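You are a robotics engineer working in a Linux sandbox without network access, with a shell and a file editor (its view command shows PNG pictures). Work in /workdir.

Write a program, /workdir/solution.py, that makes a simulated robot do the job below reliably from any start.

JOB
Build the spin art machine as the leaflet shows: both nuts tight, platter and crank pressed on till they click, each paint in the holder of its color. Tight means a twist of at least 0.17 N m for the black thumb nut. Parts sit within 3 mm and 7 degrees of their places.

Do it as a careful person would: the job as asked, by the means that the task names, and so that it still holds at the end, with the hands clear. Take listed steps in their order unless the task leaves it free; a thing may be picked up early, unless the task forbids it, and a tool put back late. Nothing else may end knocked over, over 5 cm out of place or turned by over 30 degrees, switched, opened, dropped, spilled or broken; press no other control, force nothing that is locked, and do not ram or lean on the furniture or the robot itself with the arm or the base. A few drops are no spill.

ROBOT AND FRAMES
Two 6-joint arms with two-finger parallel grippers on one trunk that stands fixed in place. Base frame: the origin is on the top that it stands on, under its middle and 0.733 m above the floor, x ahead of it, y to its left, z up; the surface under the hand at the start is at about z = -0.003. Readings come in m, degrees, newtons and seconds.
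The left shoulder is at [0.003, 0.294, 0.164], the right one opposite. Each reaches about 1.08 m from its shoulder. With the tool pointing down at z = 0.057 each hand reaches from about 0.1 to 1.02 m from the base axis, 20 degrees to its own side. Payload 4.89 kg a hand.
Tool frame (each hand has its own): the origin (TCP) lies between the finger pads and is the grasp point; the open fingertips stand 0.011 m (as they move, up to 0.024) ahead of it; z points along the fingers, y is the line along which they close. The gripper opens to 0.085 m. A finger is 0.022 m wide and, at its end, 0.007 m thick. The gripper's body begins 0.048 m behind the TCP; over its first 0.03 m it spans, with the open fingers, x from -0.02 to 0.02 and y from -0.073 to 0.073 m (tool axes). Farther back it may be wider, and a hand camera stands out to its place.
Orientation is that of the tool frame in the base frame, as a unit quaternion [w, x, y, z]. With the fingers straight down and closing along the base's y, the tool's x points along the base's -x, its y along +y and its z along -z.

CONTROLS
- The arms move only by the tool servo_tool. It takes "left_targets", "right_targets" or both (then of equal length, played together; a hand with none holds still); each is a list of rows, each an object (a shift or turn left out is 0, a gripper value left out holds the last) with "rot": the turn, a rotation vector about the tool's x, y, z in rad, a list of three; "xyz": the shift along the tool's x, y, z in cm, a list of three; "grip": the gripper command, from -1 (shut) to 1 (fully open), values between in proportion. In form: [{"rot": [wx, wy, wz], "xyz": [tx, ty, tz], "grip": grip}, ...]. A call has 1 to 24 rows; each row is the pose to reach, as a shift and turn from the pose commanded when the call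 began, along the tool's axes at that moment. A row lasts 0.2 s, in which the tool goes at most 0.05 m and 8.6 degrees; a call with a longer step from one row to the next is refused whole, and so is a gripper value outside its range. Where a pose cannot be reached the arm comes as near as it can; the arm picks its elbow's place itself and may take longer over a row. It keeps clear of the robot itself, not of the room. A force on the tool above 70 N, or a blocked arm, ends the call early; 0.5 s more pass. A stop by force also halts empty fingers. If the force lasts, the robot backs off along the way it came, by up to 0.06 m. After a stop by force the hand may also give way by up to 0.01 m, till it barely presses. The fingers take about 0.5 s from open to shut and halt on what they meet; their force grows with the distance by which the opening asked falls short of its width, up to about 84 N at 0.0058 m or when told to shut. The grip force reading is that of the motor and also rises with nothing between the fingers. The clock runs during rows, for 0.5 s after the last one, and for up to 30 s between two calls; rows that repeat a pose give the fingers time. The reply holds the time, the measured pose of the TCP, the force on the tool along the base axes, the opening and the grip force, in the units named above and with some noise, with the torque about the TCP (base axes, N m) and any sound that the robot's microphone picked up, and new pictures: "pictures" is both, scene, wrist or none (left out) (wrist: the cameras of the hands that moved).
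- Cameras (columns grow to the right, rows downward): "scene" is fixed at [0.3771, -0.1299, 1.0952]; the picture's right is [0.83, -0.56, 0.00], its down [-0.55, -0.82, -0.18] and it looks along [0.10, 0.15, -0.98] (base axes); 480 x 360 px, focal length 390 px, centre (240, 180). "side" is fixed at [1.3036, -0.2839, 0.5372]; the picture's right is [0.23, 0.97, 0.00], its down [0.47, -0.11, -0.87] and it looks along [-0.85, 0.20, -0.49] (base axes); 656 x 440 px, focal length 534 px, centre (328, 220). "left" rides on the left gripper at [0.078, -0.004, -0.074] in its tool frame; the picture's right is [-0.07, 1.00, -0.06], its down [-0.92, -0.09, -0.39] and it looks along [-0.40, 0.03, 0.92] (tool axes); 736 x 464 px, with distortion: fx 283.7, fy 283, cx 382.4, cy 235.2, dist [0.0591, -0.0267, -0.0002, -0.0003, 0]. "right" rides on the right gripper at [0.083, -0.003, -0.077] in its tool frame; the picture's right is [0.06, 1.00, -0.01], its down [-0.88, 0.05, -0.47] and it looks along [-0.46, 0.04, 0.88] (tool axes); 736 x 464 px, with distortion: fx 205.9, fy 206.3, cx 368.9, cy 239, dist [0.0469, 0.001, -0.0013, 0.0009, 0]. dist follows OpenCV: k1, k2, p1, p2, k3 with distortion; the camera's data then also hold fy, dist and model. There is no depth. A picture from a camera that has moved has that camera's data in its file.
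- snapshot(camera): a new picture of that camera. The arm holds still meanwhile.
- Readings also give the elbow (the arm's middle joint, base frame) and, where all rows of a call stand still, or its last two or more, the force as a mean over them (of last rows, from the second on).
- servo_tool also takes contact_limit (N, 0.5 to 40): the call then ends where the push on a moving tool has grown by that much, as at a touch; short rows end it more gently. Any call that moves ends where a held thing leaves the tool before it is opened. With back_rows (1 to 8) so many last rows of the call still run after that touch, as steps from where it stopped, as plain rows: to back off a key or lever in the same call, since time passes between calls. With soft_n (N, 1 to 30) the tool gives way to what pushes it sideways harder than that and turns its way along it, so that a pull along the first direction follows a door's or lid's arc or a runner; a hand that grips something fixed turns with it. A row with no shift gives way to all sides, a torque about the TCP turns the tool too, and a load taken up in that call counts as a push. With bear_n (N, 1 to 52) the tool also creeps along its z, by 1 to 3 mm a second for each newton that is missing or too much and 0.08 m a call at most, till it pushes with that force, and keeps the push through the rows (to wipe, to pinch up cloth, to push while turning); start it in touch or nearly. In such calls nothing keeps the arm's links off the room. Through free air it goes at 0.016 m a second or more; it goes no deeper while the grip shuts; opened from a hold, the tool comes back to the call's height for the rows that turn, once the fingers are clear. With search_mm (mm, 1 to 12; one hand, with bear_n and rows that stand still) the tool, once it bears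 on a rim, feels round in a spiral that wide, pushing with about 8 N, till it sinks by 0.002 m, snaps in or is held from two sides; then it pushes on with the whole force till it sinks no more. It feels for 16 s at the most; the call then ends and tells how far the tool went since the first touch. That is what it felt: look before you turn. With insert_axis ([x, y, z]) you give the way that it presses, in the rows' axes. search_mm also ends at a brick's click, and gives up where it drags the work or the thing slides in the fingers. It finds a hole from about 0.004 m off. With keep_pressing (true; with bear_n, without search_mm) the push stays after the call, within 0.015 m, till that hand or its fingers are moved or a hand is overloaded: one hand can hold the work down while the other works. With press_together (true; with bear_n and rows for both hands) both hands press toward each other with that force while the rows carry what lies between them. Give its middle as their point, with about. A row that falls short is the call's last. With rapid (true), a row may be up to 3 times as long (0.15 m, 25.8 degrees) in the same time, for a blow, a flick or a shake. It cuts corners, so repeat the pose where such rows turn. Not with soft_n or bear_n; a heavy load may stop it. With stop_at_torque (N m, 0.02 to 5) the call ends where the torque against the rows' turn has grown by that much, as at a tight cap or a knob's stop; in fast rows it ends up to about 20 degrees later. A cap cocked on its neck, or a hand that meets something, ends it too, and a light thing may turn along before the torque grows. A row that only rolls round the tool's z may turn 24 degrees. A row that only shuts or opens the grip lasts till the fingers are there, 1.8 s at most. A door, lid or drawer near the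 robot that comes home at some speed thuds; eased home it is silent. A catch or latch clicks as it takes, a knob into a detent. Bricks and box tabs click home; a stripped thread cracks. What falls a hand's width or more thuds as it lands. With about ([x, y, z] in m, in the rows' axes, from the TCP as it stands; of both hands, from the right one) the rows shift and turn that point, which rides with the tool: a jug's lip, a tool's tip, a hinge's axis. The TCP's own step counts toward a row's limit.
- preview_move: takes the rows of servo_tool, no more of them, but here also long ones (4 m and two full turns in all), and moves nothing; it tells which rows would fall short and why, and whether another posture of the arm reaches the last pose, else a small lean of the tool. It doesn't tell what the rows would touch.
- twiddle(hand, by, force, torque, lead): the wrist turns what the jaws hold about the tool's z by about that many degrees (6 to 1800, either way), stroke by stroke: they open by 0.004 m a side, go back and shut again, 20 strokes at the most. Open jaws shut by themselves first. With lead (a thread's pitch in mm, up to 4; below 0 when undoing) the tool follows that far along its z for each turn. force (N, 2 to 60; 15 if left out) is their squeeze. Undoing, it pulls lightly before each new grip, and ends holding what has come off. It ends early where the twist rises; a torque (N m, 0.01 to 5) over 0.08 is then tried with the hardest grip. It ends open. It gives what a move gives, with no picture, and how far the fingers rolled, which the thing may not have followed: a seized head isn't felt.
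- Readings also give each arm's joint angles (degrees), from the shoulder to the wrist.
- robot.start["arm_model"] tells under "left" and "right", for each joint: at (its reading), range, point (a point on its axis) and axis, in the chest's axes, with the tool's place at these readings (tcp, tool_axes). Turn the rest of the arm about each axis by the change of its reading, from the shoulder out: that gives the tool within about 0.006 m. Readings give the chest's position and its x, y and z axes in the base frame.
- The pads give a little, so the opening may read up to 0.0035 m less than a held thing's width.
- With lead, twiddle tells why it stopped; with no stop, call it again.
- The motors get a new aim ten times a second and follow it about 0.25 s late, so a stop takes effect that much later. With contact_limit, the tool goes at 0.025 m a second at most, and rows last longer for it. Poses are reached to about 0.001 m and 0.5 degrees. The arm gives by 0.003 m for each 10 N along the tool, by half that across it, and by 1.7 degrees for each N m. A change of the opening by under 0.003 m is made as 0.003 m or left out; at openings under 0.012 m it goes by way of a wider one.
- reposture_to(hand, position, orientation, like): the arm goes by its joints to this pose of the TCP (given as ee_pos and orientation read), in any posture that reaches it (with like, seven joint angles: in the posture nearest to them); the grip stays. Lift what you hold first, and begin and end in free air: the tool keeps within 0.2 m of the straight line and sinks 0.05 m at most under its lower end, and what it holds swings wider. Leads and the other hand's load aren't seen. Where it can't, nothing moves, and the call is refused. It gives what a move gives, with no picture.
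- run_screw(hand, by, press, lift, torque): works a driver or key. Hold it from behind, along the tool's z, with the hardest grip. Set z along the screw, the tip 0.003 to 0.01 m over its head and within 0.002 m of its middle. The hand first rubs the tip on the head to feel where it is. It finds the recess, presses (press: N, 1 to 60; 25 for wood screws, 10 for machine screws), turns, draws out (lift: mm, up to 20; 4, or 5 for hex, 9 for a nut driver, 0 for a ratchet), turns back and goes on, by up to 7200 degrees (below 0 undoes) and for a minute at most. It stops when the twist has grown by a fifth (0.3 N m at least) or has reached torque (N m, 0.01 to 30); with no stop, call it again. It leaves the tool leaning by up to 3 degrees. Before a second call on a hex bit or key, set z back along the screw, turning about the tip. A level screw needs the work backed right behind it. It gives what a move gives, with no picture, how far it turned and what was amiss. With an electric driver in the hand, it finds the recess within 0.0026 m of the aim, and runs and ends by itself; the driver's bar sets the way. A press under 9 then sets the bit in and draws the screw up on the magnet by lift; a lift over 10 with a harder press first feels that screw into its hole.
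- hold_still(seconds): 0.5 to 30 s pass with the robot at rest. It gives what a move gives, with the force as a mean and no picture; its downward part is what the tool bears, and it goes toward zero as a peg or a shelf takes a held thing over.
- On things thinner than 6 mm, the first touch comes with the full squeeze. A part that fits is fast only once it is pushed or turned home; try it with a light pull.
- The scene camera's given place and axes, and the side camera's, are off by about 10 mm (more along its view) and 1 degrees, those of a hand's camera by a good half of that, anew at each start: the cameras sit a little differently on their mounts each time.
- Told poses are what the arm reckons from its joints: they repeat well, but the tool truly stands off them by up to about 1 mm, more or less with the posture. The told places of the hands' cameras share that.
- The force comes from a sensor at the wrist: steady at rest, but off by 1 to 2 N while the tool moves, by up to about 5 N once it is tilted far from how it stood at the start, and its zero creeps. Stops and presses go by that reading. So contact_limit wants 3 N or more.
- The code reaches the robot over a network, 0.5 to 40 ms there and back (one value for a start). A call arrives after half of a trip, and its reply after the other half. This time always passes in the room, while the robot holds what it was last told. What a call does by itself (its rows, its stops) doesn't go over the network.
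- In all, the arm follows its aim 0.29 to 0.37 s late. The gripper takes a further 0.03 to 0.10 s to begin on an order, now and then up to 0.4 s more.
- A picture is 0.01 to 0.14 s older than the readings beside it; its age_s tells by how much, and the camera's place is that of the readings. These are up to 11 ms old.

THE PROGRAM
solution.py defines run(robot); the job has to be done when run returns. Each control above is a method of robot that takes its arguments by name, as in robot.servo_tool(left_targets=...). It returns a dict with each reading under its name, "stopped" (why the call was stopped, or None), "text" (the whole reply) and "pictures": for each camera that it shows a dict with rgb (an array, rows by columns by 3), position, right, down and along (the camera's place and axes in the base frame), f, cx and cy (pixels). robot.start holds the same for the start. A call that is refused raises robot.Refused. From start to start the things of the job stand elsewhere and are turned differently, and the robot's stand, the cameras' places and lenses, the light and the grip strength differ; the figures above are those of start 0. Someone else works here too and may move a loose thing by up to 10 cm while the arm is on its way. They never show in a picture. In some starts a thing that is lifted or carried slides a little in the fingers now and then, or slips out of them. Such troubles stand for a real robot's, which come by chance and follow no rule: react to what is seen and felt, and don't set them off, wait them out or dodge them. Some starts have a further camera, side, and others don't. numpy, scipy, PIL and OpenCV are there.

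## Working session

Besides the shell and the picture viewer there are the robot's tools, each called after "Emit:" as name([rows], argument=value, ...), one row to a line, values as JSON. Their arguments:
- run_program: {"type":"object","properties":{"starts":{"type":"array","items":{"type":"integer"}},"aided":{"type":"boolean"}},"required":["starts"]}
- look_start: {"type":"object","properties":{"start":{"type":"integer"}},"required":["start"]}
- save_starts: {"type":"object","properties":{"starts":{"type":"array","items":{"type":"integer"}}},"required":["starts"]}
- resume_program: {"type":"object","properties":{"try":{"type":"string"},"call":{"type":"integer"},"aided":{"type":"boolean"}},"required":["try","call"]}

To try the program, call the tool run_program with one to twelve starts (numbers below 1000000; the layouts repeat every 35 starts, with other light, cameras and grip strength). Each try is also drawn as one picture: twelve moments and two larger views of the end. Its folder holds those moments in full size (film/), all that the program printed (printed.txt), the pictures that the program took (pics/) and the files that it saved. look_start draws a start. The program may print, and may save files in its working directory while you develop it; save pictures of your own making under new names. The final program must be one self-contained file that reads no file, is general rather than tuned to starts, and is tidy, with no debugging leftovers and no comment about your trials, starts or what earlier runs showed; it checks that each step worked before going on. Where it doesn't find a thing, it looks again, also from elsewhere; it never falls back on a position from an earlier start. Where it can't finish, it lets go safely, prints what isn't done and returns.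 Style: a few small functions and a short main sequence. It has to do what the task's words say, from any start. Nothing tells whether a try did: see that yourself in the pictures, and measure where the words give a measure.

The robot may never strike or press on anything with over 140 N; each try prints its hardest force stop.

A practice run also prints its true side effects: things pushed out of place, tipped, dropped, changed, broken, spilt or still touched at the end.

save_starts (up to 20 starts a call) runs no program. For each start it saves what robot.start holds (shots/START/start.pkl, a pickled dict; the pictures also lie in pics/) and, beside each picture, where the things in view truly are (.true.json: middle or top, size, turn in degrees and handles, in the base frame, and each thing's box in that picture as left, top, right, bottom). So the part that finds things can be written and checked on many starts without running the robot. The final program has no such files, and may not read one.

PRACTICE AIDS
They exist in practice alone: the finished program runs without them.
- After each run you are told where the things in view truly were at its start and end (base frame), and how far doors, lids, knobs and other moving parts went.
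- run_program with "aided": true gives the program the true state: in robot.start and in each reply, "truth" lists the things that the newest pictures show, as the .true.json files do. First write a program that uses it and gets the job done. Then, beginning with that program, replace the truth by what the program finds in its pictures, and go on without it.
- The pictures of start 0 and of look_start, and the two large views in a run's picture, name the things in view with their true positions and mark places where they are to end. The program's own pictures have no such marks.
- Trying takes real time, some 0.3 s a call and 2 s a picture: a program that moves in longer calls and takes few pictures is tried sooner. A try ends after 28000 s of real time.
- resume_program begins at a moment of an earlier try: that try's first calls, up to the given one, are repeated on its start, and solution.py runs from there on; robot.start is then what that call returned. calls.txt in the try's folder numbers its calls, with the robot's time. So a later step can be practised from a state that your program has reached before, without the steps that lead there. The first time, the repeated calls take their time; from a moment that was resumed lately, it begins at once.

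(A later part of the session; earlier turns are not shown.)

```bash
cd /workdir/dev/src; cat a_geom.py b_arm.py
```

```text
"""Builds the spin art machine: gears, bridge, nuts, splash guard, platter, crank and paints.

Every part is a small solid model. The hand cameras are calibrated on the machine's base, parts are found by colour
and fitted to their edges in several pictures, and each step is checked by sight and touch before the next one.
Lengths are in m and angles in degrees unless a name or comment says otherwise. Poses are 4 x 4 matrices.
"""
import itertools
from contextlib import suppress
from copy import copy
from dataclasses import dataclass, field, replace
from functools import cached_property, lru_cache

import cv2
import numpy as np
from scipy.spatial.transform import Rotation

MM = 0.001
X, Y, Z = np.eye(3)
norm, inverse = np.linalg.norm, np.linalg.inv


class Trouble(Exception):
    """A step did not work."""


# ---------------------------------------------------------------- poses

def pose(position=(0, 0, 0), rotation=np.eye(3)):
    result = np.eye(4)
    result[:3, :3], result[:3, 3] = rotation, position
    return result


def shift(x=0.0, y=0.0, z=0.0):
    return pose((x, y, z))


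def nudge(six):
    """The pose for a shift and a rotation vector."""
    return pose(six[:3], cv2.Rodrigues(np.array(six[3:6], float))[0])


def turn(axis, degrees):
    return nudge(np.r_[0, 0, 0, np.radians(degrees) * np.asarray(axis)])


def apply(frame, points):
    return np.asarray(points) @ frame[:3, :3].T + frame[:3, 3]


def rotvec(frame):
    return Rotation.from_matrix(frame[:3, :3]).as_rotvec()


def unit(vectors):
    return vectors / np.maximum(norm(vectors, axis=-1, keepdims=True), 1e-12)


def heading(vector):
    return np.degrees(np.arctan2(vector[1], vector[0]))


def wrap(angle, period=360.0):
    return (angle + period / 2) % period - period / 2


def tilt(frame):
    return np.degrees(np.arccos(np.clip(frame[2, 2], -1, 1)))


def angle_between(one, other):
    return np.degrees(norm(rotvec(inverse(one) @ other)))


def swing(start, end):
    """The shortest turn that takes one direction to another."""
    axis = np.cross(start, end)
    return turn(unit(axis), np.degrees(np.arctan2(norm(axis), np.dot(start, end))))


def turned_about(frame, rotation, point):
    return pose(point) @ rotation @ pose(-np.asarray(point)) @ frame


def circle(angles):
    return np.stack([np.cos(angles), np.sin(angles)], -1)


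def at_height(points, z):
    return np.concatenate([points, np.broadcast_to(z, points.shape[:-1])[..., None]], -1)


def top(rated, count=1):
    return sorted(rated, key=lambda pair: -pair[0])[:count]


def cheapest(priced, surcharge):
    """The lowest total and its choice among (price, choice) pairs; the surcharge is reckoned only while it matters."""
    best = np.inf, None
    for price, choice in sorted(priced, key=lambda pair: pair[0]):
        if price >= best[0]:
            break
        best = min(best, (price + surcharge(choice), choice), key=lambda pair: pair[0])
    return best


# ---------------------------------------------------------------- solid models

TOOTH_DEPTH, TOOTH_FOOT, TOOTH_TIP = 6.3, 2.7, 1.4


@dataclass(frozen=True)
class Prism:
    """An upright piece of a model, in mm: a rounded box, cylinder, tube or toothed wheel, or a flat ring mark."""
    r: float
    z0: float
    z1: float
    x: float = 0.0
    y: float = 0.0
    hx: float = 0.0
    hy: float = 0.0
    bore: float = 0.0
    teeth: int = 0
    coloured: bool = True

    @lru_cache(None)
    def outline(self):
        """Points round the cross-section, and the outline's direction at each."""
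        if self.teeth:
            points, along = self.tooth_outline()
        elif self.hx:
            sides = circle(np.arange(4) * np.pi / 2)
            along = np.repeat(sides[:, ::-1], 16, 0)
            points = np.repeat(sides, 16, 0) * (self.hx + self.r, self.hy + self.r)
            points += along * np.tile(np.linspace(-0.95, 0.95, 16), 4)[:, None] * (self.hx, self.hy)
        else:
            out = circle(np.linspace(0, 2 * np.pi, 12 if self.r < 5 else 32 if self.r < 25 else 72, endpoint=False))
            points, along = out * self.r, out[:, ::-1] * (-1, 1)
        if self.bore:
            out = circle(np.linspace(0, 2 * np.pi, 16 if self.bore < 5 else 32, endpoint=False))
            points, along = np.r_[points, out * self.bore], np.r_[along, out[:, ::-1] * (-1, 1)]
        return points + (self.x, self.y), along

    def tooth_outline(self):
        foot, tip = complex(self.r - TOOTH_DEPTH, TOOTH_FOOT), complex(self.r, TOOTH_TIP)
        flank = foot + (tip - foot) * np.array([0.4, 0.7])
        spin = np.exp(2j * np.pi * np.arange(self.teeth) / self.teeth)[:, None]
        points = (spin * np.r_[flank, flank.conj(), self.r]).ravel()
        along = (spin * np.r_[[tip - foot] * 2, [(tip - foot).conjugate()] * 2, 1j]).ravel()
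        return np.c_[points.real, points.imag], unit(np.c_[along.real, along.imag])

    def edges(self, eye):
        """Points on the rims and on the contour seen from the eye, with their directions."""
        flat, along = self.outline()
        levels = [self.z1] if self.z0 == self.z1 else [self.z0, self.z1]
        if self.teeth:
            levels = [self.z1 if eye[2] > self.z0 else self.z0]
        points, directions = [at_height(flat, z) for z in levels], [at_height(along, 0)] * len(levels)
        offset = eye[:2] - (self.x, self.y)
        if not (self.hx or self.teeth) and self.z1 - self.z0 > 5.5 and norm(offset) > self.r:
            spread = np.arccos(self.r / norm(offset))
            sides = circle(np.arctan2(offset[1], offset[0]) + np.array([-spread, spread])) * self.r + (self.x, self.y)
            for share in np.linspace(0.15, 0.85, 8 if self.z1 - self.z0 > 12.5 else 3):
                points.append(at_height(sides, self.z0 + share * (self.z1 - self.z0)))
                directions.append([Z, Z])
        return np.concatenate(points), np.concatenate(directions)

    def distance(self, points):
        """Signed distance of points from the surface."""
        dx, dy = abs(points[..., 0] - self.x) - self.hx, abs(points[..., 1] - self.y) - self.hy
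        radial = np.hypot(np.maximum(dx, 0), np.maximum(dy, 0)) + np.minimum(np.maximum(dx, dy), 0)
        across = np.maximum(radial - self.r, self.bore - radial) if self.bore else radial - self.r
        along = np.maximum(self.z0 - points[..., 2], points[..., 2] - self.z1)
        return np.hypot(np.maximum(across, 0), np.maximum(along, 0)) + np.minimum(np.maximum(across, along), 0)

    def hides(self, points, eye):
        """Which of the points this piece covers, seen from the eye."""
        half = np.array([self.hx + self.r, self.hy + self.r, (self.z1 - self.z0) / 2])
        middle = np.array([self.x, self.y, (self.z0 + self.z1) / 2])
        rays = eye - points + 1e-9
        a, b = (middle - half - points) / rays, (middle + half - points) / rays
        enter, leave = np.minimum(a, b).max(1).clip(0, 1), np.maximum(a, b).min(1).clip(0, 1)
        hit = leave > enter
        if hit.any():
            steps = np.linspace(enter[hit], leave[hit], 30 if self.bore else 12)[..., None]
            hit[hit] = self.distance(points[hit] + steps * rays[hit]).min(0) < -0.15
        return hit


@lru_cache(None)
def surface(shape, spacing):
    """Points on a model's sides, in rings at most so many mm apart."""
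    return np.concatenate([at_height(p.outline()[0][::2], z) for p in shape
                           for z in np.linspace(p.z0, p.z1, 2 + int((p.z1 - p.z0) / spacing))])


@dataclass(eq=False)
class Body:
    """A model at a pose. Its scale takes the model's mm to m; the arms keep its margin away from it."""
    name: str
    shape: tuple
    frame: np.ndarray = field(default_factory=pose)
    scale: float = MM
    margin: float = 0.004

    @property
    def position(self):
        return self.frame[:3, 3]

    @cached_property
    def bounds(self):
        points = self.points()
        return np.array([points.min(0), points.max(0)])

    @property
    def middle(self):
        return self.bounds.mean(0)

    def point(self, x=0.0, y=0.0, z=0.0):
        return self.to_world(np.array([x, y, z]))

    def to_world(self, points):
        return apply(self.frame, points * self.scale)

    def to_model(self, points):
        return apply(inverse(self.frame), points) / self.scale

    def at(self, frame):
        return replace(self, frame=frame)

    def points(self, spacing=np.inf):
        return self.to_world(surface(self.shape, spacing))

    def distance(self, points):
        local = self.to_model(points)
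        return np.min([p.distance(local) for p in self.shape], 0) * self.scale

    def intrusion(self, points, radii):
        """How far balls at these points come within the margin."""
        near = (abs(points - self.middle) - 0.55 * np.ptp(self.bounds, axis=0)).max(1) < radii + self.margin
        return max(0.0, (self.margin + radii[near] - self.distance(points[near])).max()) if near.any() else 0.0

    def hides(self, points, eye):
        local, eye = self.to_model(points), self.to_model(eye)
        return np.any([p.hides(local, eye) for p in self.shape if p.z1 > p.z0], 0)

    def edges(self, eye):
        """Edge points and directions in the model's own frame."""
        points, directions = zip(*[p.edges(self.to_model(eye)) for p in self.shape])
        return np.concatenate(points), np.concatenate(directions)
# ---------------------------------------------------------------- arms

DOWN = turn(Y, 180)
WIDE = 0.085
ROLL_LIMIT = 168
UPPER_ARM, FOREARM, SIDE_OFFSET, WRIST_LINK, HAND_LENGTH = 0.425, 0.392, 0.134, 0.1, 0.242
CAMERA, CAMERA_ROOM = (0.09, 0, -0.11), 0.09
LINK_RADII = np.repeat([0.065, 0.05, 0.055, 0.04, 0.045, 0.045], 16)
FINGER = (0, 38, 22, 7.4), (8, 40, 22, 14), (39, 70, 39, 32)  # mm from and to behind the tip, width, thickness
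PALM = (Prism(0, -95, -46, hx=20, hy=68), Prism(43, -280, -67), Prism(0, -118, -82, x=-45, hx=15, hy=22),
        Prism(0, -115, -63, x=75, hx=37, hy=25))


def tip_reach(gap):
    """How far the fingertips stand ahead of the TCP."""
    return np.sqrt(0.05715 ** 2 - (gap / 2 - 0.006) ** 2) - 0.03315


def hand_model(tool, gap):
    gap = round(float(gap), 3)
    half, tip = gap / 2 / MM, tip_reach(gap) / MM
    fingers = tuple(Prism(0, tip - back, tip - front, y=side * (half + thick / 2), hx=wide / 2, hy=thick / 2)
                    for front, back, wide, thick in FINGER for side in (-1, 1))
    return Body("hand", fingers + PALM, tool, margin=0.04)


class Arm:
    """One arm: its readings, its reach and its moves. The load is the held part, in the tool's frame."""

    def __init__(self, robot, side):
        self.robot, self.side, self.reply = robot, side, robot.start
        self.sign = -1 if side == "left" else 1
        self.hub = np.add(robot.start["arm_model"][side]["point"][0], robot.start["chest position"])
        self.posture = self.read("joint angles").tolist()
        self.mount, self.grey = np.zeros(6), np.full(3, 90.0)
        self.load, self.rest, self.clicks, self.dead_ends = None, self.tool, 0, []

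    def read(self, name):
        return np.array(self.reply[f"{self.side}_{name}"], float)

    @property
    def tool(self):
        return pose(self.read("ee_pos"), Rotation.from_quat(np.roll(self.read("orientation"), -1)).as_matrix())

    @property
    def gap(self):
        return float(self.read("finger_gap"))

    @property
    def held(self):
        return self.load.at(self.tool @ self.load.frame)

    @property
    def grips(self):
        return self.gap > 0.0015 and self.read("gripper_force") > 5

    def directions(self, position, pointing):
        """The way the arm faces, its inner side and the way of its wrist link."""
        wrist = position - HAND_LENGTH * pointing - self.hub
        aside = np.arcsin(min(1.0, SIDE_OFFSET / norm(wrist[:2])))
        ahead = np.r_[circle(np.arctan2(wrist[1], wrist[0]) - self.sign * aside), 0]
        inward = self.sign * np.cross(Z, ahead)
        return ahead, inward, -self.sign * unit(np.cross(inward, pointing))

    def roll(self, tool):
        link = self.directions(tool[:3, 3], tool[:3, 2])[2]
        return -heading(-link @ tool[:3, :3])

    def rolled(self, position, pointing, roll):
        """The tool's pose with the last joint at this angle."""
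        back = -self.directions(position, pointing)[2]
        return pose(position, np.c_[back, np.cross(pointing, back), pointing]) @ turn(Z, roll)

    def links(self, tool):
        """Points along the arm's links, or None where the pose is out of reach."""
        ahead, inward, link = self.directions(tool[:3, 3], tool[:3, 2])
        wrist, offset = tool[:3, 3] - HAND_LENGTH * tool[:3, 2] - self.hub, SIDE_OFFSET * inward
        end = wrist - WRIST_LINK * link - offset
        span = norm(end)
        if not 0.14 < span < 0.8 or norm(wrist[:2]) < 0.19 or abs(inward @ tool[:3, 2]) > 0.85:
            return None
        rise = np.arctan2(end[2], end @ ahead)
        rise += np.arccos((UPPER_ARM ** 2 + span ** 2 - FOREARM ** 2) / (2 * UPPER_ARM * span))
        elbow = UPPER_ARM * (np.cos(rise) * ahead + np.sin(rise) * Z)
        upright = np.array([ahead, Z])
        if heading(upright @ link) - heading(upright @ (end - elbow)) > 174 or abs(self.roll(tool)) > ROLL_LIMIT:
            return None
        starts = [0 * offset, 1.03 * offset, elbow + offset, elbow, end, end + offset]
        ends = [1.18 * offset, elbow + offset, elbow, end, end + offset, wrist]
        return self.hub + np.linspace(starts, ends, 16, axis=1).reshape(-1, 3)

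    def envelope(self, tool):
        """The room that the arm takes while its hand points down and rolls at this place."""
        links = zip(self.links(tool)[::4] / MM, LINK_RADII[::4] / MM)
        x, y, z = tool[:3, 3] / MM
        ends = Prism(70, z, z + 280, x, y), Prism(115, z + 55, z + 125, x, y), Prism(80, 0, 230, *self.hub[:2] / MM)
        return Body("arm", ends + tuple(Prism(r, z - r, z + r, x, y) for (x, y, z), r in links), margin=0.03)

    def stops_near(self, tool):
        """How often the arm has been stopped within some 10 cm and 40 degrees of this pose."""
        return sum(norm((end - tool) * (1, 1, 1, 10)) < 1 for end in self.dead_ends)

    def crowding(self, tool, obstacles, gap=None, extra=0.0, with_load=False):
        """By how many mm in all the arm at this pose comes within the obstacles' margins."""
        links = self.links(tool)
        if links is None:
            return 1000.0
        hand = hand_model(tool, self.gap if gap is None else gap).points(14)
        own = np.r_[links[:32:3], [self.hub - 0.07 * Z, self.hub - 0.13 * Z]]
        total = max(0.0, 0.115 - norm(hand[::7, None] - own, axis=2).min())
        total += max(0.0, 0.16 - norm(links[64::3, None] - own, axis=2).min())
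        total += max(0.0, CAMERA_ROOM - norm(links[48:80] - apply(tool, CAMERA), axis=1).min())
        total += 0.01 * self.stops_near(tool)
        points = np.concatenate([links, hand] + ([apply(tool, self.load.points(14))] if with_load and self.load else []))
        radii = np.r_[LINK_RADII, np.full(len(points) - len(links), extra)]
        return (total + sum(body.intrusion(points, radii) for body in obstacles)) / MM

    def between(self, start, goal, step=0.04, step_turn=8.0):
        """Poses that lead from start to goal without taking the wrist past its stops."""
        ends = np.array([np.r_[p[:3, 3], p[:3, 2], self.roll(p)] for p in (start, goal)])
        count = 1 + int(norm(ends[1, :3] - ends[0, :3]) / step)
        while True:
            path = [self.rolled(v[:3], unit(v[3:6]), v[6]) for v in np.linspace(*ends, count + 1)]
            widest = max(map(angle_between, path, path[1:]))
            if widest <= step_turn or count > 100:
                return path[1:]
            count = 1 + int(count * widest / step_turn)

    def send(self, rows, **options):
        """Plays rows. Tells whether a stop that was asked for ended them."""
        self.reply = self.robot.servo_tool(**{f"{self.side}_targets": rows}, **options)
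        self.clicks += any(sound in str(self.reply.get("heard")) for sound in ("snap", "click"))
        stop = self.reply["stopped"] or ""
        if "left the tool" in stop:
            raise Trouble(f"something slipped out of the {self.side} hand")
        if "out of reach" in self.reply["text"] or "blocked" in stop or (stop and not options):
            self.dead_ends.append(self.tool)
            raise Trouble(f"the {self.side} arm was stopped: {stop or 'out of reach'}")
        return bool(stop)

    def follow(self, path, gap=None, **options):
        grip = {} if gap is None else {"grip": float(np.clip(2 * gap / WIDE - 1, -1, 1))}
        for first in range(0, len(path), 22):
            steps = [inverse(self.tool) @ p for p in path[first:first + 22]]
            if self.send([{"xyz": (100 * s[:3, 3]).tolist(), "rot": rotvec(s).tolist(), **grip} for s in steps],
                         **options):
                return True
        return False

    def move(self, goal, gap=None, step=0.04, **options):
        return self.follow(self.between(self.tool, goal, step) + [goal] * 2, gap, **options)

    def spin(self, roll, step=22.0, sink=0.0, **options):
        """Rolls the tool about its own axis till the last joint is at this angle."""
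        by = roll - self.roll(self.tool)
        shares = [*np.linspace(0, 1, 2 + int(abs(by) / step))[1:], 1.0, 1.0]
        return self.send([{"rot": [0, 0, float(np.radians(by) * s)], "xyz": [0, 0, float(100 * sink * s)]}
                          for s in shares], **options)

    def set_gap(self, gap):
        self.send([{"grip": float(np.clip(2 * gap / WIDE - 1, -1, 1))}] * 2)

    def travel(self, goal, obstacles, gap=None):
        """Goes up, across and down to the goal, as low as is safe."""
        start = self.tool
        heights = np.arange(min(start[2, 3], goal[2, 3]), 0.58, 0.025)
        routes = [(10 * z, [shift(z=max(0, z - p[2, 3])) @ p for p in (start, goal)]) for z in heights]
        widest = max(self.gap, gap or 0)
        rise, drop = cheapest(routes, lambda route: max(
            self.crowding(p, obstacles, widest, 0.015, True) for p in route[:1] + self.between(*route, 0.025, 20)))[1]
        if rise[2, 3] > start[2, 3] + MM:
            self.move(rise)
        self.move(drop, gap)
        if drop[2, 3] > goal[2, 3] + MM:
            self.move(goal)

    def unfold(self):
        """Goes to rest by the joints, from a posture that no straight move gets out of."""
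        turned = np.roll(Rotation.from_matrix(self.rest[:3, :3]).as_quat(), 1)
        self.reply = self.robot.reposture_to(hand=self.side, position=self.rest[:3, 3].tolist(),
                                             orientation=turned.tolist(), like=self.posture)

    def look(self):
        return View(self.robot.snapshot(camera=self.side)["pictures"][self.side], self, self.tool, self.gap)
```

```bash
cd /workdir/dev/src; cat c_vision.py d_parts.py
```

```text
# ---------------------------------------------------------------- seeing

CELL = 0.004
GROUND = np.stack(np.meshgrid(np.arange(-0.1, 1.1, CELL), np.arange(-0.75, 0.75, CELL), indexing="ij"), -1)
FREE = (0.01, 0.01, 0.01, 0.3, 0.3, 0.3)
LEVEL = (0.02, 0.02, 0.0005, 0.0, 0.0, 0.2)


def sample(image, pixels):
    pixels = np.asarray(pixels, np.float32)
    values = cv2.remap(image, pixels.reshape(len(pixels), -1, 2), None, cv2.INTER_LINEAR)
    return values.reshape(pixels.shape[:-1] + image.shape[2:])


def grown(mask, pixels):
    return cv2.dilate(mask.astype(np.uint8), cv2.getStructuringElement(cv2.MORPH_ELLIPSE, (2 * pixels + 1,) * 2)) > 0


class View:
    """A picture of a hand camera. The arm's mount corrects the camera's told place."""

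    def __init__(self, picture, arm, tool, gap):
        axes = np.c_[picture["right"], picture["down"], picture["along"]]
        self.arm, self.told = arm, pose(picture["position"], Rotation.from_matrix(axes).as_matrix())
        self.focal = np.array([picture["f"], picture.get("fy", picture["f"])])
        self.centre, self.lens = np.array([picture["cx"], picture["cy"]]), picture.get("dist", np.zeros(5))
        self.rgb, self.hand = picture["rgb"], hand_model(tool, gap)
        self.clear = np.zeros(self.rgb.shape[:2], np.uint8)
        self.mask_hand()

    @property
    @lru_cache(4)
    def image(self):
        return cv2.GaussianBlur(self.rgb.astype(np.float32), (0, 0), 0.7)

    def mask_hand(self):
        fingers = self.silhouette(replace(self.hand, shape=self.hand.shape[:-3]))
        self.clear[3:-3, 3:-3] = ~grown(fingers, 7)[3:-3, 3:-3]

    @property
    def eye(self):
        return apply(self.told, self.arm.mount[:3])

    def project(self, points):
        local = apply(inverse(self.told @ nudge(self.arm.mount)), points)
        depth = np.maximum(local[..., 2], 0.005)
        x, y = local[..., 0] / depth, local[..., 1] / depth
        k1, k2, p1, p2, k3 = self.lens
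        square = np.minimum(x * x + y * y, 1.2 * norm(self.centre / self.focal) ** 2)
        gain = 1 + square * (k1 + square * (k2 + square * k3)) + 2 * (p1 * y + p2 * x)
        return np.stack([x * gain + p2 * square, y * gain + p1 * square], -1) * self.focal + self.centre

    def silhouette(self, body):
        mask = 0 * self.clear
        for piece in body.shape:
            points = body.to_world(surface((piece,), np.inf))
            points = points[apply(inverse(self.told), points)[:, 2] > 0.005]
            if len(points):
                cv2.fillConvexPoly(mask, cv2.convexHull((16 * self.project(points)).astype(np.int32)), 1, shift=4)
        return mask > 0

    def without(self, bodies):
        """The same picture with these bodies masked out."""
        view = copy(self)
        view.clear = self.clear * ~grown(sum(map(self.silhouette, bodies), 0 * self.clear), 3)
        return view

    def shows(self, points):
        return sample(self.clear, self.project(points)) > 0


def ground_map(views, images, z):
    """The images seen from above at the heights z, as a mean over the views; NaN where none shows."""
    points = at_height(GROUND, z)
    total = sum(sample(np.dstack([image * view.clear, view.clear]), view.project(points))
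                for view, image in zip(views, images))
    return total[..., 0] / np.where(total[..., 1] > 0.5, total[..., 1], np.nan)


def scan(views, feature, body, near, yaws, least=0.2):
    """Slides and turns a flat body from the origin to where the feature steps up most across its outline."""
    plate, images = body.shape[0], [feature(view) for view in views]
    rings = [body.to_world(at_height(replace(plate, r=by).outline()[0][::2], plate.z1)) for by in (-22, -9, 7, 18)]
    levels, level = np.unique(np.round(np.array(rings)[..., 2], 2), return_inverse=True)
    maps = np.array([ground_map(views, images, z) for z in levels])
    places = GROUND[norm(GROUND - near[:2], axis=-1) < 0.22][::2]
    scores = []
    for yaw in yaws:
        cells = np.rint((places[:, None, None] + apply(turn(Z, yaw), rings)[..., :2] - GROUND[0, 0]) / CELL)
        i, j = np.moveaxis(cells.astype(int).clip(0, np.array(GROUND.shape[:2]) - 1), -1, 0)
        values = maps[level.reshape(4, -1), i, j]
        scores.append(np.nan_to_num(np.tanh(4 * (values[:, :2] - values[:, 2:]))).mean((1, 2)))
    yaw, place = np.unravel_index(np.argmax(scores), np.shape(scores))
    if np.max(scores) < least:
        raise Trouble(f"the {body.name} is not in sight")
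    return body.at(shift(*places[place]) @ turn(Z, yaws[yaw]) @ body.frame)


def visible_edges(view, body, most=2000):
    """The body's edge points that are in sight, with their pixels and the edges' normals there."""
    points, along = (values[::1 + len(values) // most] for values in body.edges(view.eye))
    world = body.to_world(points)
    pixels = view.project(world)
    normals = unit(view.project(body.to_world(points + 0.3 * along)) - pixels)[:, ::-1] * (1, -1)
    seen = view.shows(world) & ~body.hides(world, view.eye)
    return points[seen], pixels[seen], normals[seen]


def find_edges(view, body, reach):
    """For each edge point in sight: the point, the nearest clear edge in the picture, its normal and its strength."""
    points, pixels, normals = visible_edges(view, body)
    if not len(points):
        return points, pixels, normals, np.zeros(0)
    steps = np.arange(-reach - 1, reach + 1.1, 0.5)
    colours = np.sqrt(sample(view.image, pixels[:, None] + normals[:, None] * steps[:, None]) + 10)
    slope, steps = norm(colours[:, 2:] - colours[:, :-2], axis=-1), steps[2:-2]
    before, at, after = slope[:, :-2], slope[:, 1:-1], slope[:, 2:]
    peaks = at * (at > before) * (at >= after)
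    best = np.arange(len(points)), (peaks * np.exp(-1.4 * (steps / reach) ** 2)).argmax(1)
    offsets = steps[best[1]] + (0.25 * (before - after) / np.minimum(before - 2 * at + after, -1e-6))[best].clip(-1, 1)
    strength = ramp(peaks[best] - 1.5 * slope.min(1), 0.1, 0.55)
    return points, pixels + normals * offsets[:, None], normals, strength


def misses(body, views, edges):
    return np.concatenate([((view.project(body.to_world(points)) - pixels) * normals).sum(1)
                           for view, (points, pixels, normals, _) in zip(views, edges)])


def improve(errors, guess, weights, tolerance):
    """One robust Gauss-Newton step, with a unit pull of each unknown toward zero."""
    now = errors(guess)
    slopes = np.array([(errors(guess + 1e-3 * e) - now) / 1e-3 for e in np.eye(len(guess))]).T
    step = 0 * guess
    for _ in range(6):
        trusted = slopes.T * weights / (1 + ((now + slopes @ step) / tolerance) ** 2)
        step = -np.linalg.solve(trusted @ slopes + np.eye(len(guess)), trusted @ now + guess)
    return guess + step


def fit(body, views, reaches=(5, 4, 3, 2, 2), slack=FREE, about=None):
    """Moves the body onto its edges. The slack says how far its pose may go, then its scale and the camera's mount."""
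    arm, slack = views[0].arm, np.r_[slack, np.zeros(13 - len(slack))]
    mount, spread, about = arm.mount, np.diag(slack)[:, slack > 0], body.frame if about is None else about

    def varied(unknowns):
        change = spread @ unknowns
        arm.mount = mount + change[7:]
        frame = about @ nudge(change[:6]) @ inverse(about) @ body.frame
        return replace(body, frame=frame, scale=body.scale * (1 + change[6]))

    guess = np.zeros(spread.shape[1])
    for reach in reaches:
        edges = [find_edges(view, varied(guess), reach) for view in views]
        weights = np.concatenate([edge[3] for edge in edges])
        guess = improve(lambda unknowns: misses(varied(unknowns), views, edges), guess, weights, reach / 4)
    return varied(guess)


def support(body, views):
    """The share of the body's edges that the pictures show."""
    shares = []
    for view in views:
        edges = find_edges(view, body, 2)
        shares.append(edges[3] @ np.exp(-misses(body, [view], [edges]) ** 2) / (len(edges[3]) + 3))
    return np.mean(shares)


def ramp(values, low, high):
    return ((values - low) / (high - low)).clip(0, 1)


@dataclass(frozen=True)
class Colour:
    """A hue with its tolerance, and ramps of saturation and of brightness against the grey board."""
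    hue: float
    tolerance: float
    saturation: tuple
    brightness: tuple = (0.1, 0.3)

    def __call__(self, view):
        balanced = (view.image / view.arm.grey * (0.94, 0.97, 1.04)).astype(np.float32)
        hue, saturation, brightness = cv2.split(cv2.cvtColor(balanced, cv2.COLOR_RGB2HSV))
        likeness = ramp(abs(wrap(hue - self.hue)), self.tolerance, self.tolerance / 2)
        return likeness * ramp(saturation, *self.saturation) * ramp(brightness, *self.brightness)


def edge_maps(view, blur):
    """How clear an edge runs across each of eight directions, at each pixel."""
    dy, dx = np.gradient(np.sqrt(view.image + 10), axis=(0, 1))
    xx, xy, yy = (dx * dx).sum(2), (dx * dy).sum(2), (dy * dy).sum(2)
    maps = np.array([c * c * xx + 2 * c * s * xy + s * s * yy for c, s in circle(np.arange(8) * np.pi / 8).tolist()])
    maps = (maps / (maps.max(0) + 1e-6)) ** 3 * ramp(np.sqrt(maps.max(0)), 0.12, 0.7) * view.clear
    return np.array([cv2.GaussianBlur(m - 0.5 * maps.mean(0), (0, 0), blur) for m in maps])


def colouring(body, views, tints):
    """The mean tint within the body's outline and round it, and the share of the body that is in sight."""
    plain = replace(body, shape=tuple(p for p in body.shape if not p.coloured))
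    inside, outside, in_sight = [[0]], [[0]], [[0]]
    for view, tint in zip(views, tints):
        shown = view.silhouette(body)
        inside.append(tint[shown & ~view.silhouette(plain) & (view.clear > 0)])
        outside.append(tint[grown(shown, 7) & ~grown(shown, 1) & (view.clear > 0)])
        in_sight.append(view.clear[shown])
    return [np.concatenate(values).mean() for values in (inside, outside, in_sight)]


def presence(body, views, colour):
    """Near 1 where the body has its edges and its colour."""
    return support(body, views) * ramp(colouring(body, views, map(colour, views))[0], 0, 0.4)


def rating(body, views, tints):
    """Near 1 where the body is in full sight with its edges and its colour, and that colour ends with it."""
    inside, outside, in_sight = colouring(body, views, tints)
    stands_out = ramp(inside, 0, 0.62) * ramp(inside - outside, 0, 0.25) * (1 - 0.3 * outside)
    return support(body, views) * stands_out * ramp(in_sight, 0.1, 0.6)


def patches(views, tints, z, size, allowed):
    """Where the colour stands out from its surroundings, the clearest place first."""
    seen = np.nan_to_num(ground_map(views, tints, z))
    contrast = cv2.GaussianBlur(seen, (0, 0), 0.25 * size / CELL) - cv2.GaussianBlur(seen, (0, 0), 0.6 * size / CELL)
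    peaks = (contrast >= cv2.dilate(contrast, np.ones((9, 9)))) & (contrast > 0.03) & allowed
    return at_height(GROUND, z)[peaks][np.argsort(-contrast[peaks])]


class Finder:
    """Finds how a part lies at a spot: level first, then turned any way, each tried at all places near the spot."""

    def __init__(self, body, colour, spot, levels, views, ground):
        self.body, self.spot, self.views, self.ground = body, spot, views, ground
        offsets = np.arange(-20, 21, 2) * MM
        places = np.array(list(itertools.product(offsets, offsets, levels - spot[2])))
        self.places = places[norm(places[:, :2], axis=1) <= offsets[-1]]
        self.afloat = abs(self.clearance(spot + self.places)) > 0.003
        self.tints = [colour(view) * view.clear for view in views]
        self.cues = [np.r_[edge_maps(view, view.focal[0] * MM / norm(view.eye - spot)), [tint]]
                     for view, tint in zip(views, self.tints)]

    def probe(self, view, cues, points, layers):
        """The mean of the cues at these points, for each of the places."""
        pixels = view.project(points[:, None] + MM * np.eye(4, 3)).transpose(2, 0, 1)
        pixels[..., :3] = (pixels[..., :3] - pixels[..., 3:]) / MM
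        columns, rows = (np.float32(pixels) @ np.float32(at_height(self.places, 1).T) + 0.5).astype(np.int32)
        rows += np.int32(np.reshape(layers, (-1, 1)) * cues.shape[1])
        return cues.take(rows * cues.shape[2] + columns, mode="clip").sum(0) / (len(points) + 3)

    def clearance(self, points):
        return np.min([solid.distance(points) for solid in self.ground], 0)

    def place(self, rotation, score=0.0):
        """The best match of the part turned this way."""
        body = self.body.at(rotation)
        body = body.at(pose(self.spot - np.r_[body.middle[:2], body.points()[:, 2].min()]) @ rotation)
        core = replace(body, shape=tuple(replace(p, r=p.r - 2, teeth=0, bore=0) for p in body.shape if p.coloured))
        core = core.points(12)
        for view, cues in zip(self.views, self.cues):
            points, _, normals = visible_edges(view, body, most=120)
            layers = np.rint(np.arctan2(normals[:, 1], normals[:, 0]) * 8 / np.pi).astype(int) % 8
            score = score + self.probe(view, cues, body.to_world(points), layers)
            score = score + 0.2 * self.probe(view, cues, core[::1 + len(core) // 25], 8)
        return score.max(), body.at(pose(self.places[score.argmax()]) @ body.frame)

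    def rate(self, body):
        resting = np.interp(self.clearance(body.points()).min() / MM, (-12, -3, 5, 15), (0.3, 1, 1, 0.7))
        return rating(body, self.views, self.tints) * resting

    def polish(self, body, slack):
        body = fit(body, self.views, (4, 3, 3, 2, 2), slack)
        if self.body.shape[0].teeth:
            spun = [body.at(body.frame @ turn(Z, yaw)) for yaw in range(0, 180, 2)]
            body = fit(max(spun, key=lambda b: support(b, self.views[:2])), self.views, (3, 2, 2), slack)
        return self.rate(body), body

    def level(self, flip):
        matches = [self.place(turn(Z, yaw) @ turn(X, flip), -1.0 * self.afloat) for yaw in range(0, 360, 15)]
        return self.polish(top(matches)[0][1], LEVEL)

    def any_way(self, level, effort):
        random = np.random.default_rng(effort)
        families = [[turn(apply(turn(Z, yaw), X), 5) @ level.frame for yaw in range(0, 360, 30)]]
        families += [[turn(Z, yaw) @ turn(X, tip) for yaw in range(0, 360, 15)]
                     for tip in (15, 90, -90, 115, -115, 135, 152)[:7 if effort else 3]]
        families += [[pose(rotation=r) for r in Rotation.random(60, random).as_matrix()] for _ in range(3 * effort)]
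        leaders = []
        for turns in families:
            matches = top([self.place(rotation) for rotation in turns], 3)
            for spread in (0.25, 0.18, 0.1) if effort else ():
                turns = [body.frame @ nudge(np.r_[0, 0, 0, random.normal(0, spread, 3)]) for _, body in matches * 4]
                matches = top(matches + [self.place(rotation) for rotation in turns], 3)
            leaders.append(matches[0])
        best = top([self.polish(body, FREE) for _, body in top(leaders, 5 if effort else 2)])[0]
        for jolt in random.normal(0, [0.001] * 3 + [0.12] * 3, (5 * effort, 6)):
            jolted = best[1].at(turned_about(best[1].frame, nudge(jolt), best[1].middle))
            best = top([best, self.polish(jolted, FREE)])[0]
        return best

    def best(self, effort):
        level = top([self.level(flip) for flip in (0, 180)[:1 + effort]])[0]
        if level[0] > 0.55:
            return level
        other = self.any_way(level[1], effort)
        log('   up %.2f any %.2f t%.0f' % (level[0], other[0], tilt(other[1].frame)))  #D
        return level if level[0] + 0.4 * max(0, level[0] - 0.2) > other[0] else other
# ---------------------------------------------------------------- the kit and the workplace, in mm

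P = Prism
PIN_X, POST_X, HOLDER_X, HOLDER_Y, PLATE, BRIDGE_TOP = 54.8, 137.6, (-100.3, -55.2, -10.0), -72.2, 15.7, 42.0
HOLDERS = tuple(P(16, 0, 14, x=x, y=HOLDER_Y, bore=12.3) for x in HOLDER_X)
BASE = (P(2, -PLATE, 0, y=-20, hx=155.5, hy=71.7),
        *[P(11.9, 0, 0, x=x) for x in (-PIN_X, 0, PIN_X)],
        *[P(3, 0, height, x=x) for x, height in ((-PIN_X, 25), (0, 39), (PIN_X, 25))],
        *HOLDERS,
        *[P(r, z0, z1, x=x) for x in (-POST_X, POST_X) for r, z0, z1 in ((10, 0, 32), (3, 32, 55))])
BRIDGE = (P(0.5, 0, 10, hx=152, hy=18.7), *[P(9.1, 10, 10, x=x) for x in (-PIN_X, PIN_X)],
          *[P(2.9, 10, 10, x=x) for x in (-POST_X, 0, POST_X)])
PURPLE = P(17.8, 0, 9, teeth=10), P(8.8, 9, 51.5), P(3.2, 51.5, 60, coloured=False)
GREEN = P(42, 0, 8.3, teeth=26), P(18, 8.3, 18.4, teeth=10), P(8, 18.4, 30.5, bore=2.9)
ORANGE = P(42, 9.5, 17.7, teeth=26), P(11, 0, 9.5), P(8.7, 17.7, 51.5), P(3.2, 51.5, 60, coloured=False)
GUARD = P(52.2, 0, 28.8, bore=48.6), P(48.8, 0, 2.3, bore=9.6)
PLATTER = P(39.4, 0, 4.2), P(7.6, 4.2, 25.3)
DROPPER = P(11.9, 0, 38.4), P(7.3, 42.5, 50.4, coloured=False), P(2.1, 50.4, 60, coloured=False)
NUT = P(12.3, 4.8, 15.6, bore=2.9), P(7.7, 0, 4.8, bore=3.1)
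CRANK = P(8.8, 0, 13.3), P(7.6, 0, 33.3, x=33), P(0.3, 0, 7.8, x=16.5, hx=16.5, hy=5.5)

BOARD = (P(0, -100, 0, hx=430, hy=170),)
MAT = (P(0, -1, 0, hx=425, hy=165),)
TABLE = (P(0, -300, -12, hx=3000, hy=3000),)
LEAFLET = (P(0, -2, 0, y=150, hx=210, hy=150),)
LEAFLET_LEAN = shift(y=-0.094) @ turn(X, 62)
LEAFLET_PROP = P(0, 0, 200, y=30, hx=150, hy=30), P(0, 0, 3, hx=210, hy=96)
TRUNK = P(40, 0, 1200), P(60, 0, 110)
ARM_FOOT = (P(80, 0, 230),)


@dataclass(frozen=True)
class Grip:
    """A place for the fingers: their lowest point, the width between them and the step between closing directions."""
    z: float
    width: float
    x: float = 0.0
    aside: float = 0.0
    step: int = 15


@dataclass(frozen=True)
class Part:
    """A part and its seat on the base. It first meets its pin at the height entry, and fits at these turns."""
    shape: tuple
    colour: Colour
    grips: tuple
    seat: tuple
    entry: float
    turns: range = range(0, 360, 15)
    stands_off: float = 0.0
    soft: bool = False


RED, BLACK = Colour(0, 18, (0.4, 0.65)), Colour(0, 360, (0.5, 0.3), (1.1, 0.45))
YELLOW, BLUE = Colour(45, 16, (0.55, 0.8), (0.4, 0.8)), Colour(226, 22, (0.3, 0.55))
PARTS = {
    "bridge": Part(BRIDGE, Colour(22, 16, (0.25, 0.5)), (Grip(2, 38.4, step=180),), (0, 0, 32), 60, range(0, 360, 180)),
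    "splash guard": Part(GUARD, Colour(191, 24, (0.35, 0.6)), (Grip(10, 4, aside=50.2),), (PIN_X, 0, BRIDGE_TOP), 60),
    "green gear": Part(GREEN, Colour(135, 36, (0.2, 0.4)), (Grip(20, 16),), (0, 0, 0), 40),
    "purple gear": Part(PURPLE, Colour(268, 28, (0.25, 0.45)), (Grip(28, 17.6),), (PIN_X, 0, 0), 27),
    "platter": Part(PLATTER, Colour(0, 360, (0.24, 0.13), (1.35, 1.7)), (Grip(6, 15.4),), (PIN_X, 0, 52), 60,
                    stands_off=1.5),
    "crank": Part(CRANK, RED, (Grip(2.5, 17.6, step=180), Grip(10, 15.4, x=33), Grip(15, 15.4, x=33)),
                  (-PIN_X, 0, 52), 60, range(1), stands_off=1.5),
    "orange gear": Part(ORANGE, Colour(27, 14, (0.3, 0.8), (0.5, 1.0)), (Grip(28, 17.6),), (-PIN_X, 0, 0), 27),
    **{f"{name} paint": Part(DROPPER, colour, (Grip(18, 23.8),), (x, HOLDER_Y, 0), 15, soft=True)
       for name, colour, x in zip(("red", "yellow", "blue"), (RED, YELLOW, BLUE), HOLDER_X)},
    **{f"{name} nut": Part(NUT, BLACK, (Grip(4, 24.8),), (x, 0, BRIDGE_TOP), 55, stands_off=8.7)
       for name, x in (("first", -POST_X), ("second", POST_X))},
}
```

```bash
cd /workdir/dev/src; cat e_bench.py
```

```text
# ---------------------------------------------------------------- the bench

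CALIBRATING = (0.02, 0.02, 0.01, 0.002, 0.002, 0.1, 0.04, 0.008, 0.008, 0.012, 0.015, 0.015, 0.015)
LEANS = [-Z] + [-(turn(Z, way) @ turn(Y, by))[:3, 2] for by in (14, 27, 40) for way in range(0, 360, 30)]
ALL_ROUND = -135, -45, 45, 135
SURE, LIKELY = 0.5, 0.36


def coolness(view):
    return np.log((view.image[..., 2] + 8) / (view.image[..., 0] + 8))


def paleness(view):
    return np.log(view.image[..., 1] + 8) - coolness(view) / 2


def levelled(body):
    return body.at(pose(body.position) @ turn(Z, heading(body.frame[:3, 0])))


def prop_of(leaflet):
    return Body("leaflet", LEAFLET_PROP, leaflet.frame @ inverse(LEAFLET_LEAN), margin=0.01)


def fit_base(base, far, near, slack):
    """Fits the plate's outline, then tells its ends apart by what stands on it."""
    plate = replace(base, shape=BASE[:1])
    for views in far or near, far + near:
        plate = fit(plate, views, (12, 10, 8, 6, 4, 3), slack)
    ways = [replace(plate, shape=BASE[1:], frame=turned_about(plate.frame, turn(Z, by), plate.middle))
            for by in (0, 180)]
    base = replace(max(ways, key=lambda way: support(way, near)), shape=BASE)
    return levelled(fit(base, far + near, (6, 5, 4, 3, 2, 2), slack))


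class Bench:
    """The arms and all that is known of the workplace. Fitted parts are kept in the base's frame."""

    def __init__(self, robot):
        self.arms = [Arm(robot, side) for side in ("left", "right")]
        self.base = Body("base", BASE, shift(z=0.022), 0.96 * MM, 0.0015)
        self.board = Body("work board", BOARD, shift(z=0.008), margin=0.0015)
        self.leaflet = self.leaflet_home = Body("leaflet", LEAFLET, LEAFLET_LEAN, margin=0.014)
        self.loose, self.fitted, self.false_leads = {}, {}, []
        self.seats = {name: part.seat for name, part in PARTS.items()}
        self.random = np.random.default_rng(0)

    def machine(self):
        return [self.base] + [body.at(self.base.frame @ body.frame) for body in self.fitted.values()]

    def things(self):
        return [*self.machine(), self.leaflet, *self.loose.values()]

    def ground(self):
        return [self.board, replace(self.board, name="table", shape=TABLE)]

    def obstacles(self, arm):
        room = [*self.ground(), prop_of(self.leaflet), Body("trunk", TRUNK, margin=0.02)]
        return room + self.things() + [other.envelope(other.rest) for other in self.arms if other is not arm]

    def park(self, arm):
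        if norm(arm.tool[:3, 3] - arm.rest[:3, 3]) > 0.02:
            arm.travel(arm.rest, self.obstacles(arm))

    def go(self, arm, goal, gap=None):
        for other in self.arms:
            if other is not arm:
                self.park(other)
        arm.travel(goal, self.obstacles(arm), gap)

    def inspect(self, point, distance, arms=None, rolls=(-110, 0, 110), pointing=-Z):
        """Pictures of a point from all round, by whichever free arm gets there best."""
        obstacles = {arm: self.obstacles(arm) for arm in arms or self.arms}
        choices = [(10 * norm(point[:2] - arm.hub[:2]) + 10 * norm(lean - pointing) + 100 * more,
                    (arm, point - (distance + more) * lean, lean))
                   for arm in obstacles for lean in LEANS for more in (0, 0.04, 0.09, 0.16)]
        c, (arm, place, lean) = cheapest(choices, lambda choice: max(
            choice[0].crowding(choice[0].rolled(*choice[1:], roll), obstacles[choice[0]], WIDE, 0.01)
            for roll in np.linspace(rolls[0], rolls[-1], 5)))
        log('inspect', point.round(3), arm.side, 'cost %.0f dist %.2f' % (c, norm(place - point)), lean.round(2))  #D
        rolls, views = sorted(rolls, reverse=bool(arm.roll(arm.tool) > 0)), []
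        first = np.clip(arm.roll(arm.tool), min(rolls), max(rolls))
        self.go(arm, arm.rolled(place, lean, first), None if arm.load else WIDE)
        for roll in rolls:
            arm.spin(roll)
            views.append(arm.look())
        return views

    def look_from_above(self):
        """First pictures, from above anything that may stand on the table."""
        views = []
        for arm in sorted(self.arms, key=lambda a: -a.sign * a.tool[1, 3]):
            arm.move(shift(z=0.42 - arm.tool[2, 3]) @ arm.tool, WIDE)
            arm.move(arm.rolled(np.array([0.36, -arm.sign * 0.18, 0.42]) + self.random.normal(0, 0.005, 3), -Z, 0))
        for arm, roll in itertools.product(self.arms, ALL_ROUND):
            arm.spin(roll + self.random.uniform(-15, 15))
            views.append(arm.look())
        return views

    def find_leaflet(self, views):
        behind = -self.base.frame[:3, 1] * np.sign(self.base.frame[:3, 1] @ self.base.position)
        sheet = scan(views, coolness, self.leaflet.at(shift(z=self.base.position[2] - 0.027) @ LEAFLET_LEAN),
                     self.base.position + 0.27 * behind, heading(behind) - 90 + np.arange(-30, 31, 2))
        self.leaflet = self.leaflet_home = fit(sheet, views, (12, 10, 8, 6, 4, 3), LEVEL, prop_of(sheet).frame)
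        for arm in self.arms:
            rests = [(-out / 5, arm.rolled(arm.hub + apply(turn(Z, -arm.sign * out), (0.27, arm.sign * 0.134, 0.39)),
                                           -Z, 0)) for out in range(-25, 26, 5)]
            arm.rest = cheapest(rests, lambda rest: 5 * arm.crowding(rest, self.obstacles(arm)))[1]

    def calibrate(self, arm, far):
        """Finds the camera's true mount, and the base's pose and size, from shifted and tilted views of the base."""
        out = unit((self.base.position - arm.hub) * (1, 1, 0))
        near = [view for x in (-80, 80) for view in self.inspect(self.base.point(x, -20), 0.17, [arm])]
        for way in -75, 75:
            near += self.inspect(self.base.point(y=-20), 0.16, [arm], (-55, 55), apply(turn(Z, way), 0.5 * out) - Z)
        base = fit_base(self.base, [view for view in far if view.arm is arm], near, CALIBRATING)
        log('calibrated', arm.side, (arm.mount * 1e3).round(), base.point(y=-20).round(4), '%.4f' % (base.scale * 1e3), '%.2f' % support(base, near))  #D
        if support(base, near) < LIKELY:
            arm.mount = np.zeros(6)
            raise Trouble(f"the {arm.side} camera does not make out the base")
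        self.base = base
        return near

    def find_board(self, views):
        level = shift(z=self.base.point(z=-PLATE)[2])
        mat = scan(views, coolness, replace(self.board, shape=MAT, frame=level), self.base.position, range(0, 180, 2))
        views = [view.without(self.things()) for view in views]
        mat = fit(mat, views, (8, 6, 4, 2), (0.02, 0.02, 0, 0, 0, 0.1))
        self.board = replace(mat, shape=BOARD)
        points = mat.to_world(self.random.uniform(-1, 1, (400, 3)) * (400, 150, 0))
        for arm in self.arms:
            arm.grey = np.median(np.concatenate([sample(view.image, view.project(points))[view.shows(points)]
                                                 for view in views if view.arm is arm]), 0)

    def match_holders(self, views):
        """Gives each paint the holder of its colour."""
        for name in (name for name in PARTS if "paint" in name):
            tints = [PARTS[name].colour(view) * view.clear for view in views]
            rims = {x: self.base.to_world(at_height(14 * circle(np.arange(12)) + (x, HOLDER_Y), 14)) for x in HOLDER_X}
            shown = {x: sum(sample(tint, view.project(rim)).sum() for view, tint in zip(views, tints))
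                     for x, rim in rims.items()}
            log('holder', name, {x: round(v) for x, v in shown.items()})  #D
            self.seats[name] = max(shown, key=shown.get), HOLDER_Y, 0

    def look_over_ends(self, middle):
        ends = sorted((middle + along * self.base.frame[:3, 0] for along in (-0.3, 0.3)), key=lambda end: end[1])
        return [view for arm, end in zip(self.arms[::-1], ends) for view in self.inspect(end, 0.3, [arm], ALL_ROUND)]

    def get_to_know(self):
        """Finds the base, the leaflet, the board and the parts, and calibrates both cameras."""
        views = self.look_from_above()
        self.base = scan(views, paleness, self.base.at(shift(z=self.base.position[2])), 0.5 * X, range(0, 180, 2))
        self.find_leaflet(views)
        views += [view for arm in self.arms for view in self.calibrate(arm, views)]
        views += self.look_over_ends(self.base.point(y=-20) + 0.04 * unit(self.base.position))
        for view in views:
            view.mask_hand()
        self.find_leaflet(views)
        self.find_board(views)
        self.match_holders(views)
        log('board', self.board.position.round(4), heading(self.board.frame[:3, 0]).round(1), 'leaflet', (self.leaflet.frame @ inverse(LEAFLET_LEAN))[:2, 3].round(3), heading(self.leaflet.frame[:3, 0]).round())  #D
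        self.take_stock(views)

    def take_stock(self, views):
        """Notes where each loose part lies; each nut is named for the post that it is nearer to."""
        self.loose = {}
        for name in PARTS:
            if name not in self.fitted:
                self.seek(name, views, self.board.position, 0.6, 0)
        nuts = [name for name in self.loose if "nut" in name]
        for name, nut in zip(nuts, sorted((self.loose[n] for n in nuts), key=lambda n: self.base.to_model(n.middle)[0])):
            self.loose[name] = replace(nut, name=name)

    def relief(self):
        """For each cell of the ground, the height at which a part would lie there."""
        heights = np.full(GROUND.shape[:2], self.board.position[2])
        for body in self.machine():
            flat = body.to_model(at_height(GROUND, 0))[..., :2]
            for piece in (piece for piece in body.shape if piece.r + piece.hx - piece.bore > 30):
                over = piece.distance(at_height(flat, piece.z1)) < 2
                heights[over] = np.maximum(heights[over], body.point(z=piece.z1)[2])
        return heights

    def seek(self, name, views, near, radius, effort):
        """Looks for a part in the pictures and notes the best find. Tells how sure it is."""
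        part, best = PARTS[name], (0.0, None)
        body = Body(name, part.shape, scale=self.base.scale)
        allowed = (norm(GROUND - near[:2], axis=-1) < radius) & (self.board.distance(at_height(GROUND, 0)) < 0.2)
        for lead in [spot for whose, spot in self.false_leads if whose == name and not effort]:
            allowed &= norm(GROUND - lead[:2], axis=-1) > 0.02
        covers = [self.leaflet] + [other for other in self.loose.values() if other.name != name]
        covers += [other for other in self.machine()[1:] if PARTS[other.name].colour == part.colour]
        covers += [replace(self.base, shape=HOLDERS)] * (part.colour in (RED, YELLOW, BLUE, BLACK))
        views = [view.without(covers) for view in views]
        size = min(0.09, np.ptp(body.points(), axis=0).mean())
        for spot in patches(views, map(part.colour, views), self.relief() + 0.01, size, allowed)[:4 if effort else 7]:
            seeing = sorted(views, key=lambda view: norm((view.eye - spot) * (1, 1, 0.5)) - view.shows([spot])[0])[:3]
            best = top([best, self.recognise(body, spot, seeing, effort)])[0]
            log('  seek', name, spot[:2].round(3), '%.2f' % best[0], best[1] and (best[1].middle.round(4), round(tilt(best[1].frame))))  #D
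            if best[0] > SURE:
                break
        if best[0] > (LIKELY if effort else 0.15):
            self.loose[name] = best[1]
        return best[0]

    def recognise(self, body, spot, views, effort):
        colour, level = PARTS[body.name].colour, self.board.position[2]
        if body.shape is BRIDGE:
            body = fit(scan(views, colour, body.at(shift(z=level)), spot, range(0, 180, 3), 0), views,
                       (10, 8, 6, 4, 3, 2))
            body = fit(levelled(body), views, (2, 2), LEVEL) if tilt(body.frame) < 2 else body
            return rating(body, views, [colour(view) for view in views]), body
        heights = np.arange(0, 0.08, 0.005) if self.base.distance(spot) < 0.005 else np.array([-0.012, -0.006, 0])
        return Finder(body, colour, spot, level + heights, views, self.ground() + self.machine()).best(effort)

    def locate(self, name):
        """Looks closely where the part was last seen, and over the whole table if it is not there."""
        for attempt in range(6):
            if name not in self.loose:
                middle = self.board.point(*self.random.uniform(-50, 50, 2))
                self.take_stock(self.inspect(middle, 0.3, None, ALL_ROUND) + self.look_over_ends(middle))
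            if name not in self.loose:
                self.false_leads = []
                continue
            last = self.loose[name]
            spot = np.r_[last.middle[:2], max(last.points()[:, 2].min(), self.board.position[2])]
            views = self.inspect(spot, 0.085 + 0.5 * np.ptp(last.points(), axis=0).max() + 0.01 * attempt)
            del self.loose[name]
            self.seek(name, views, spot, 0.15, 1 + attempt // 3)
            if name not in self.loose:
                self.false_leads.append((name, spot))
            elif norm(self.loose[name].middle[:2] - spot[:2]) < 0.03:
                return self.loose[name]
        raise Trouble(f"the {name} is not to be found")

    def seat(self, name):
        return self.base.frame @ pose(np.multiply(self.seats[name], self.base.scale))

    def confirm(self, name, arm=None):
        """Looks whether a part sits on its seat, and notes it as fitted or as loose."""
        body = self.loose.pop(name, None) or self.fitted.pop(name).at(self.seat(name))
        views = self.inspect(body.middle, 0.11 + 0.4 * np.ptp(body.points(), axis=0).max(), arm and [arm], (-70, 70))
        yaw = heading((inverse(self.base.frame) @ body.frame)[:3, 0])
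        self.loose[name] = body
        if not self.track_base([view.without([body]) for view in views]):
            self.refind_base(views[0].arm)
        ideal = body.at(shift(z=PARTS[name].stands_off * MM) @ self.seat(name) @ turn(Z, yaw))
        body = fit(ideal, views, slack=(0.01, 0.01, 0.01, 0, 0, 0.2))
        off = (body.position - ideal.position) / MM
        sureness = presence(body, views, PARTS[name].colour)
        log('  confirm %.2f' % sureness, off.round(1), view=views[0], bodies=[body, self.base])  #D
        if sureness < 0.25 or norm(off[:2]) > 2.5 or off[2] > 3:
            raise Trouble(f"the {name} is not on its seat")
        self.fitted[name] = self.loose.pop(name).at(inverse(self.base.frame) @ ideal.frame)

    def track_base(self, views):
        """Follows the base, which slides easily, in close pictures. Tells whether it was made out."""
        arm = views[0].arm
        views = [view.without(self.machine()[1:] + ([arm.held] if arm.load else [])) for view in views]
        base = fit(self.base, views, (8, 5, 3, 2, 2), LEVEL)
        log('  base moved', ((base.position - self.base.position) / MM).round(1), '%.2f deg sup %.2f' % (angle_between(base.frame, self.base.frame), support(base, views)), view=views[0], bodies=[base])  #D
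        if support(base, views) > LIKELY:
            self.base = base
        return self.base is base

    def refind_base(self, arm):
        views = self.inspect(self.base.point(y=-20), 0.28, [arm], ALL_ROUND)
        base = scan(views, paleness, self.base.at(shift(z=self.base.position[2])), self.base.position, range(0, 180, 2))
        base = fit_base(base, [], views, LEVEL)
        log('  base refound', ((base.position - self.base.position) / MM).round(1), '%.1f deg sup %.2f' % (angle_between(base.frame, self.base.frame), support(replace(base, shape=BASE[:1]), views)), view=views[0], bodies=[base])  #D
        if support(replace(base, shape=BASE[:1]), views) < LIKELY:
            raise Trouble("the base is not to be made out")
        self.base = base

    def hover(self, arm, aim, gap=None):
        """Goes to the pose that aim() gives over the base, and follows the base in a picture from there."""
        self.go(arm, aim(), gap)
        view = arm.look()
        if not self.track_base([view]):
            self.refind_base(arm)
            self.go(arm, aim(), gap)
        return view
```

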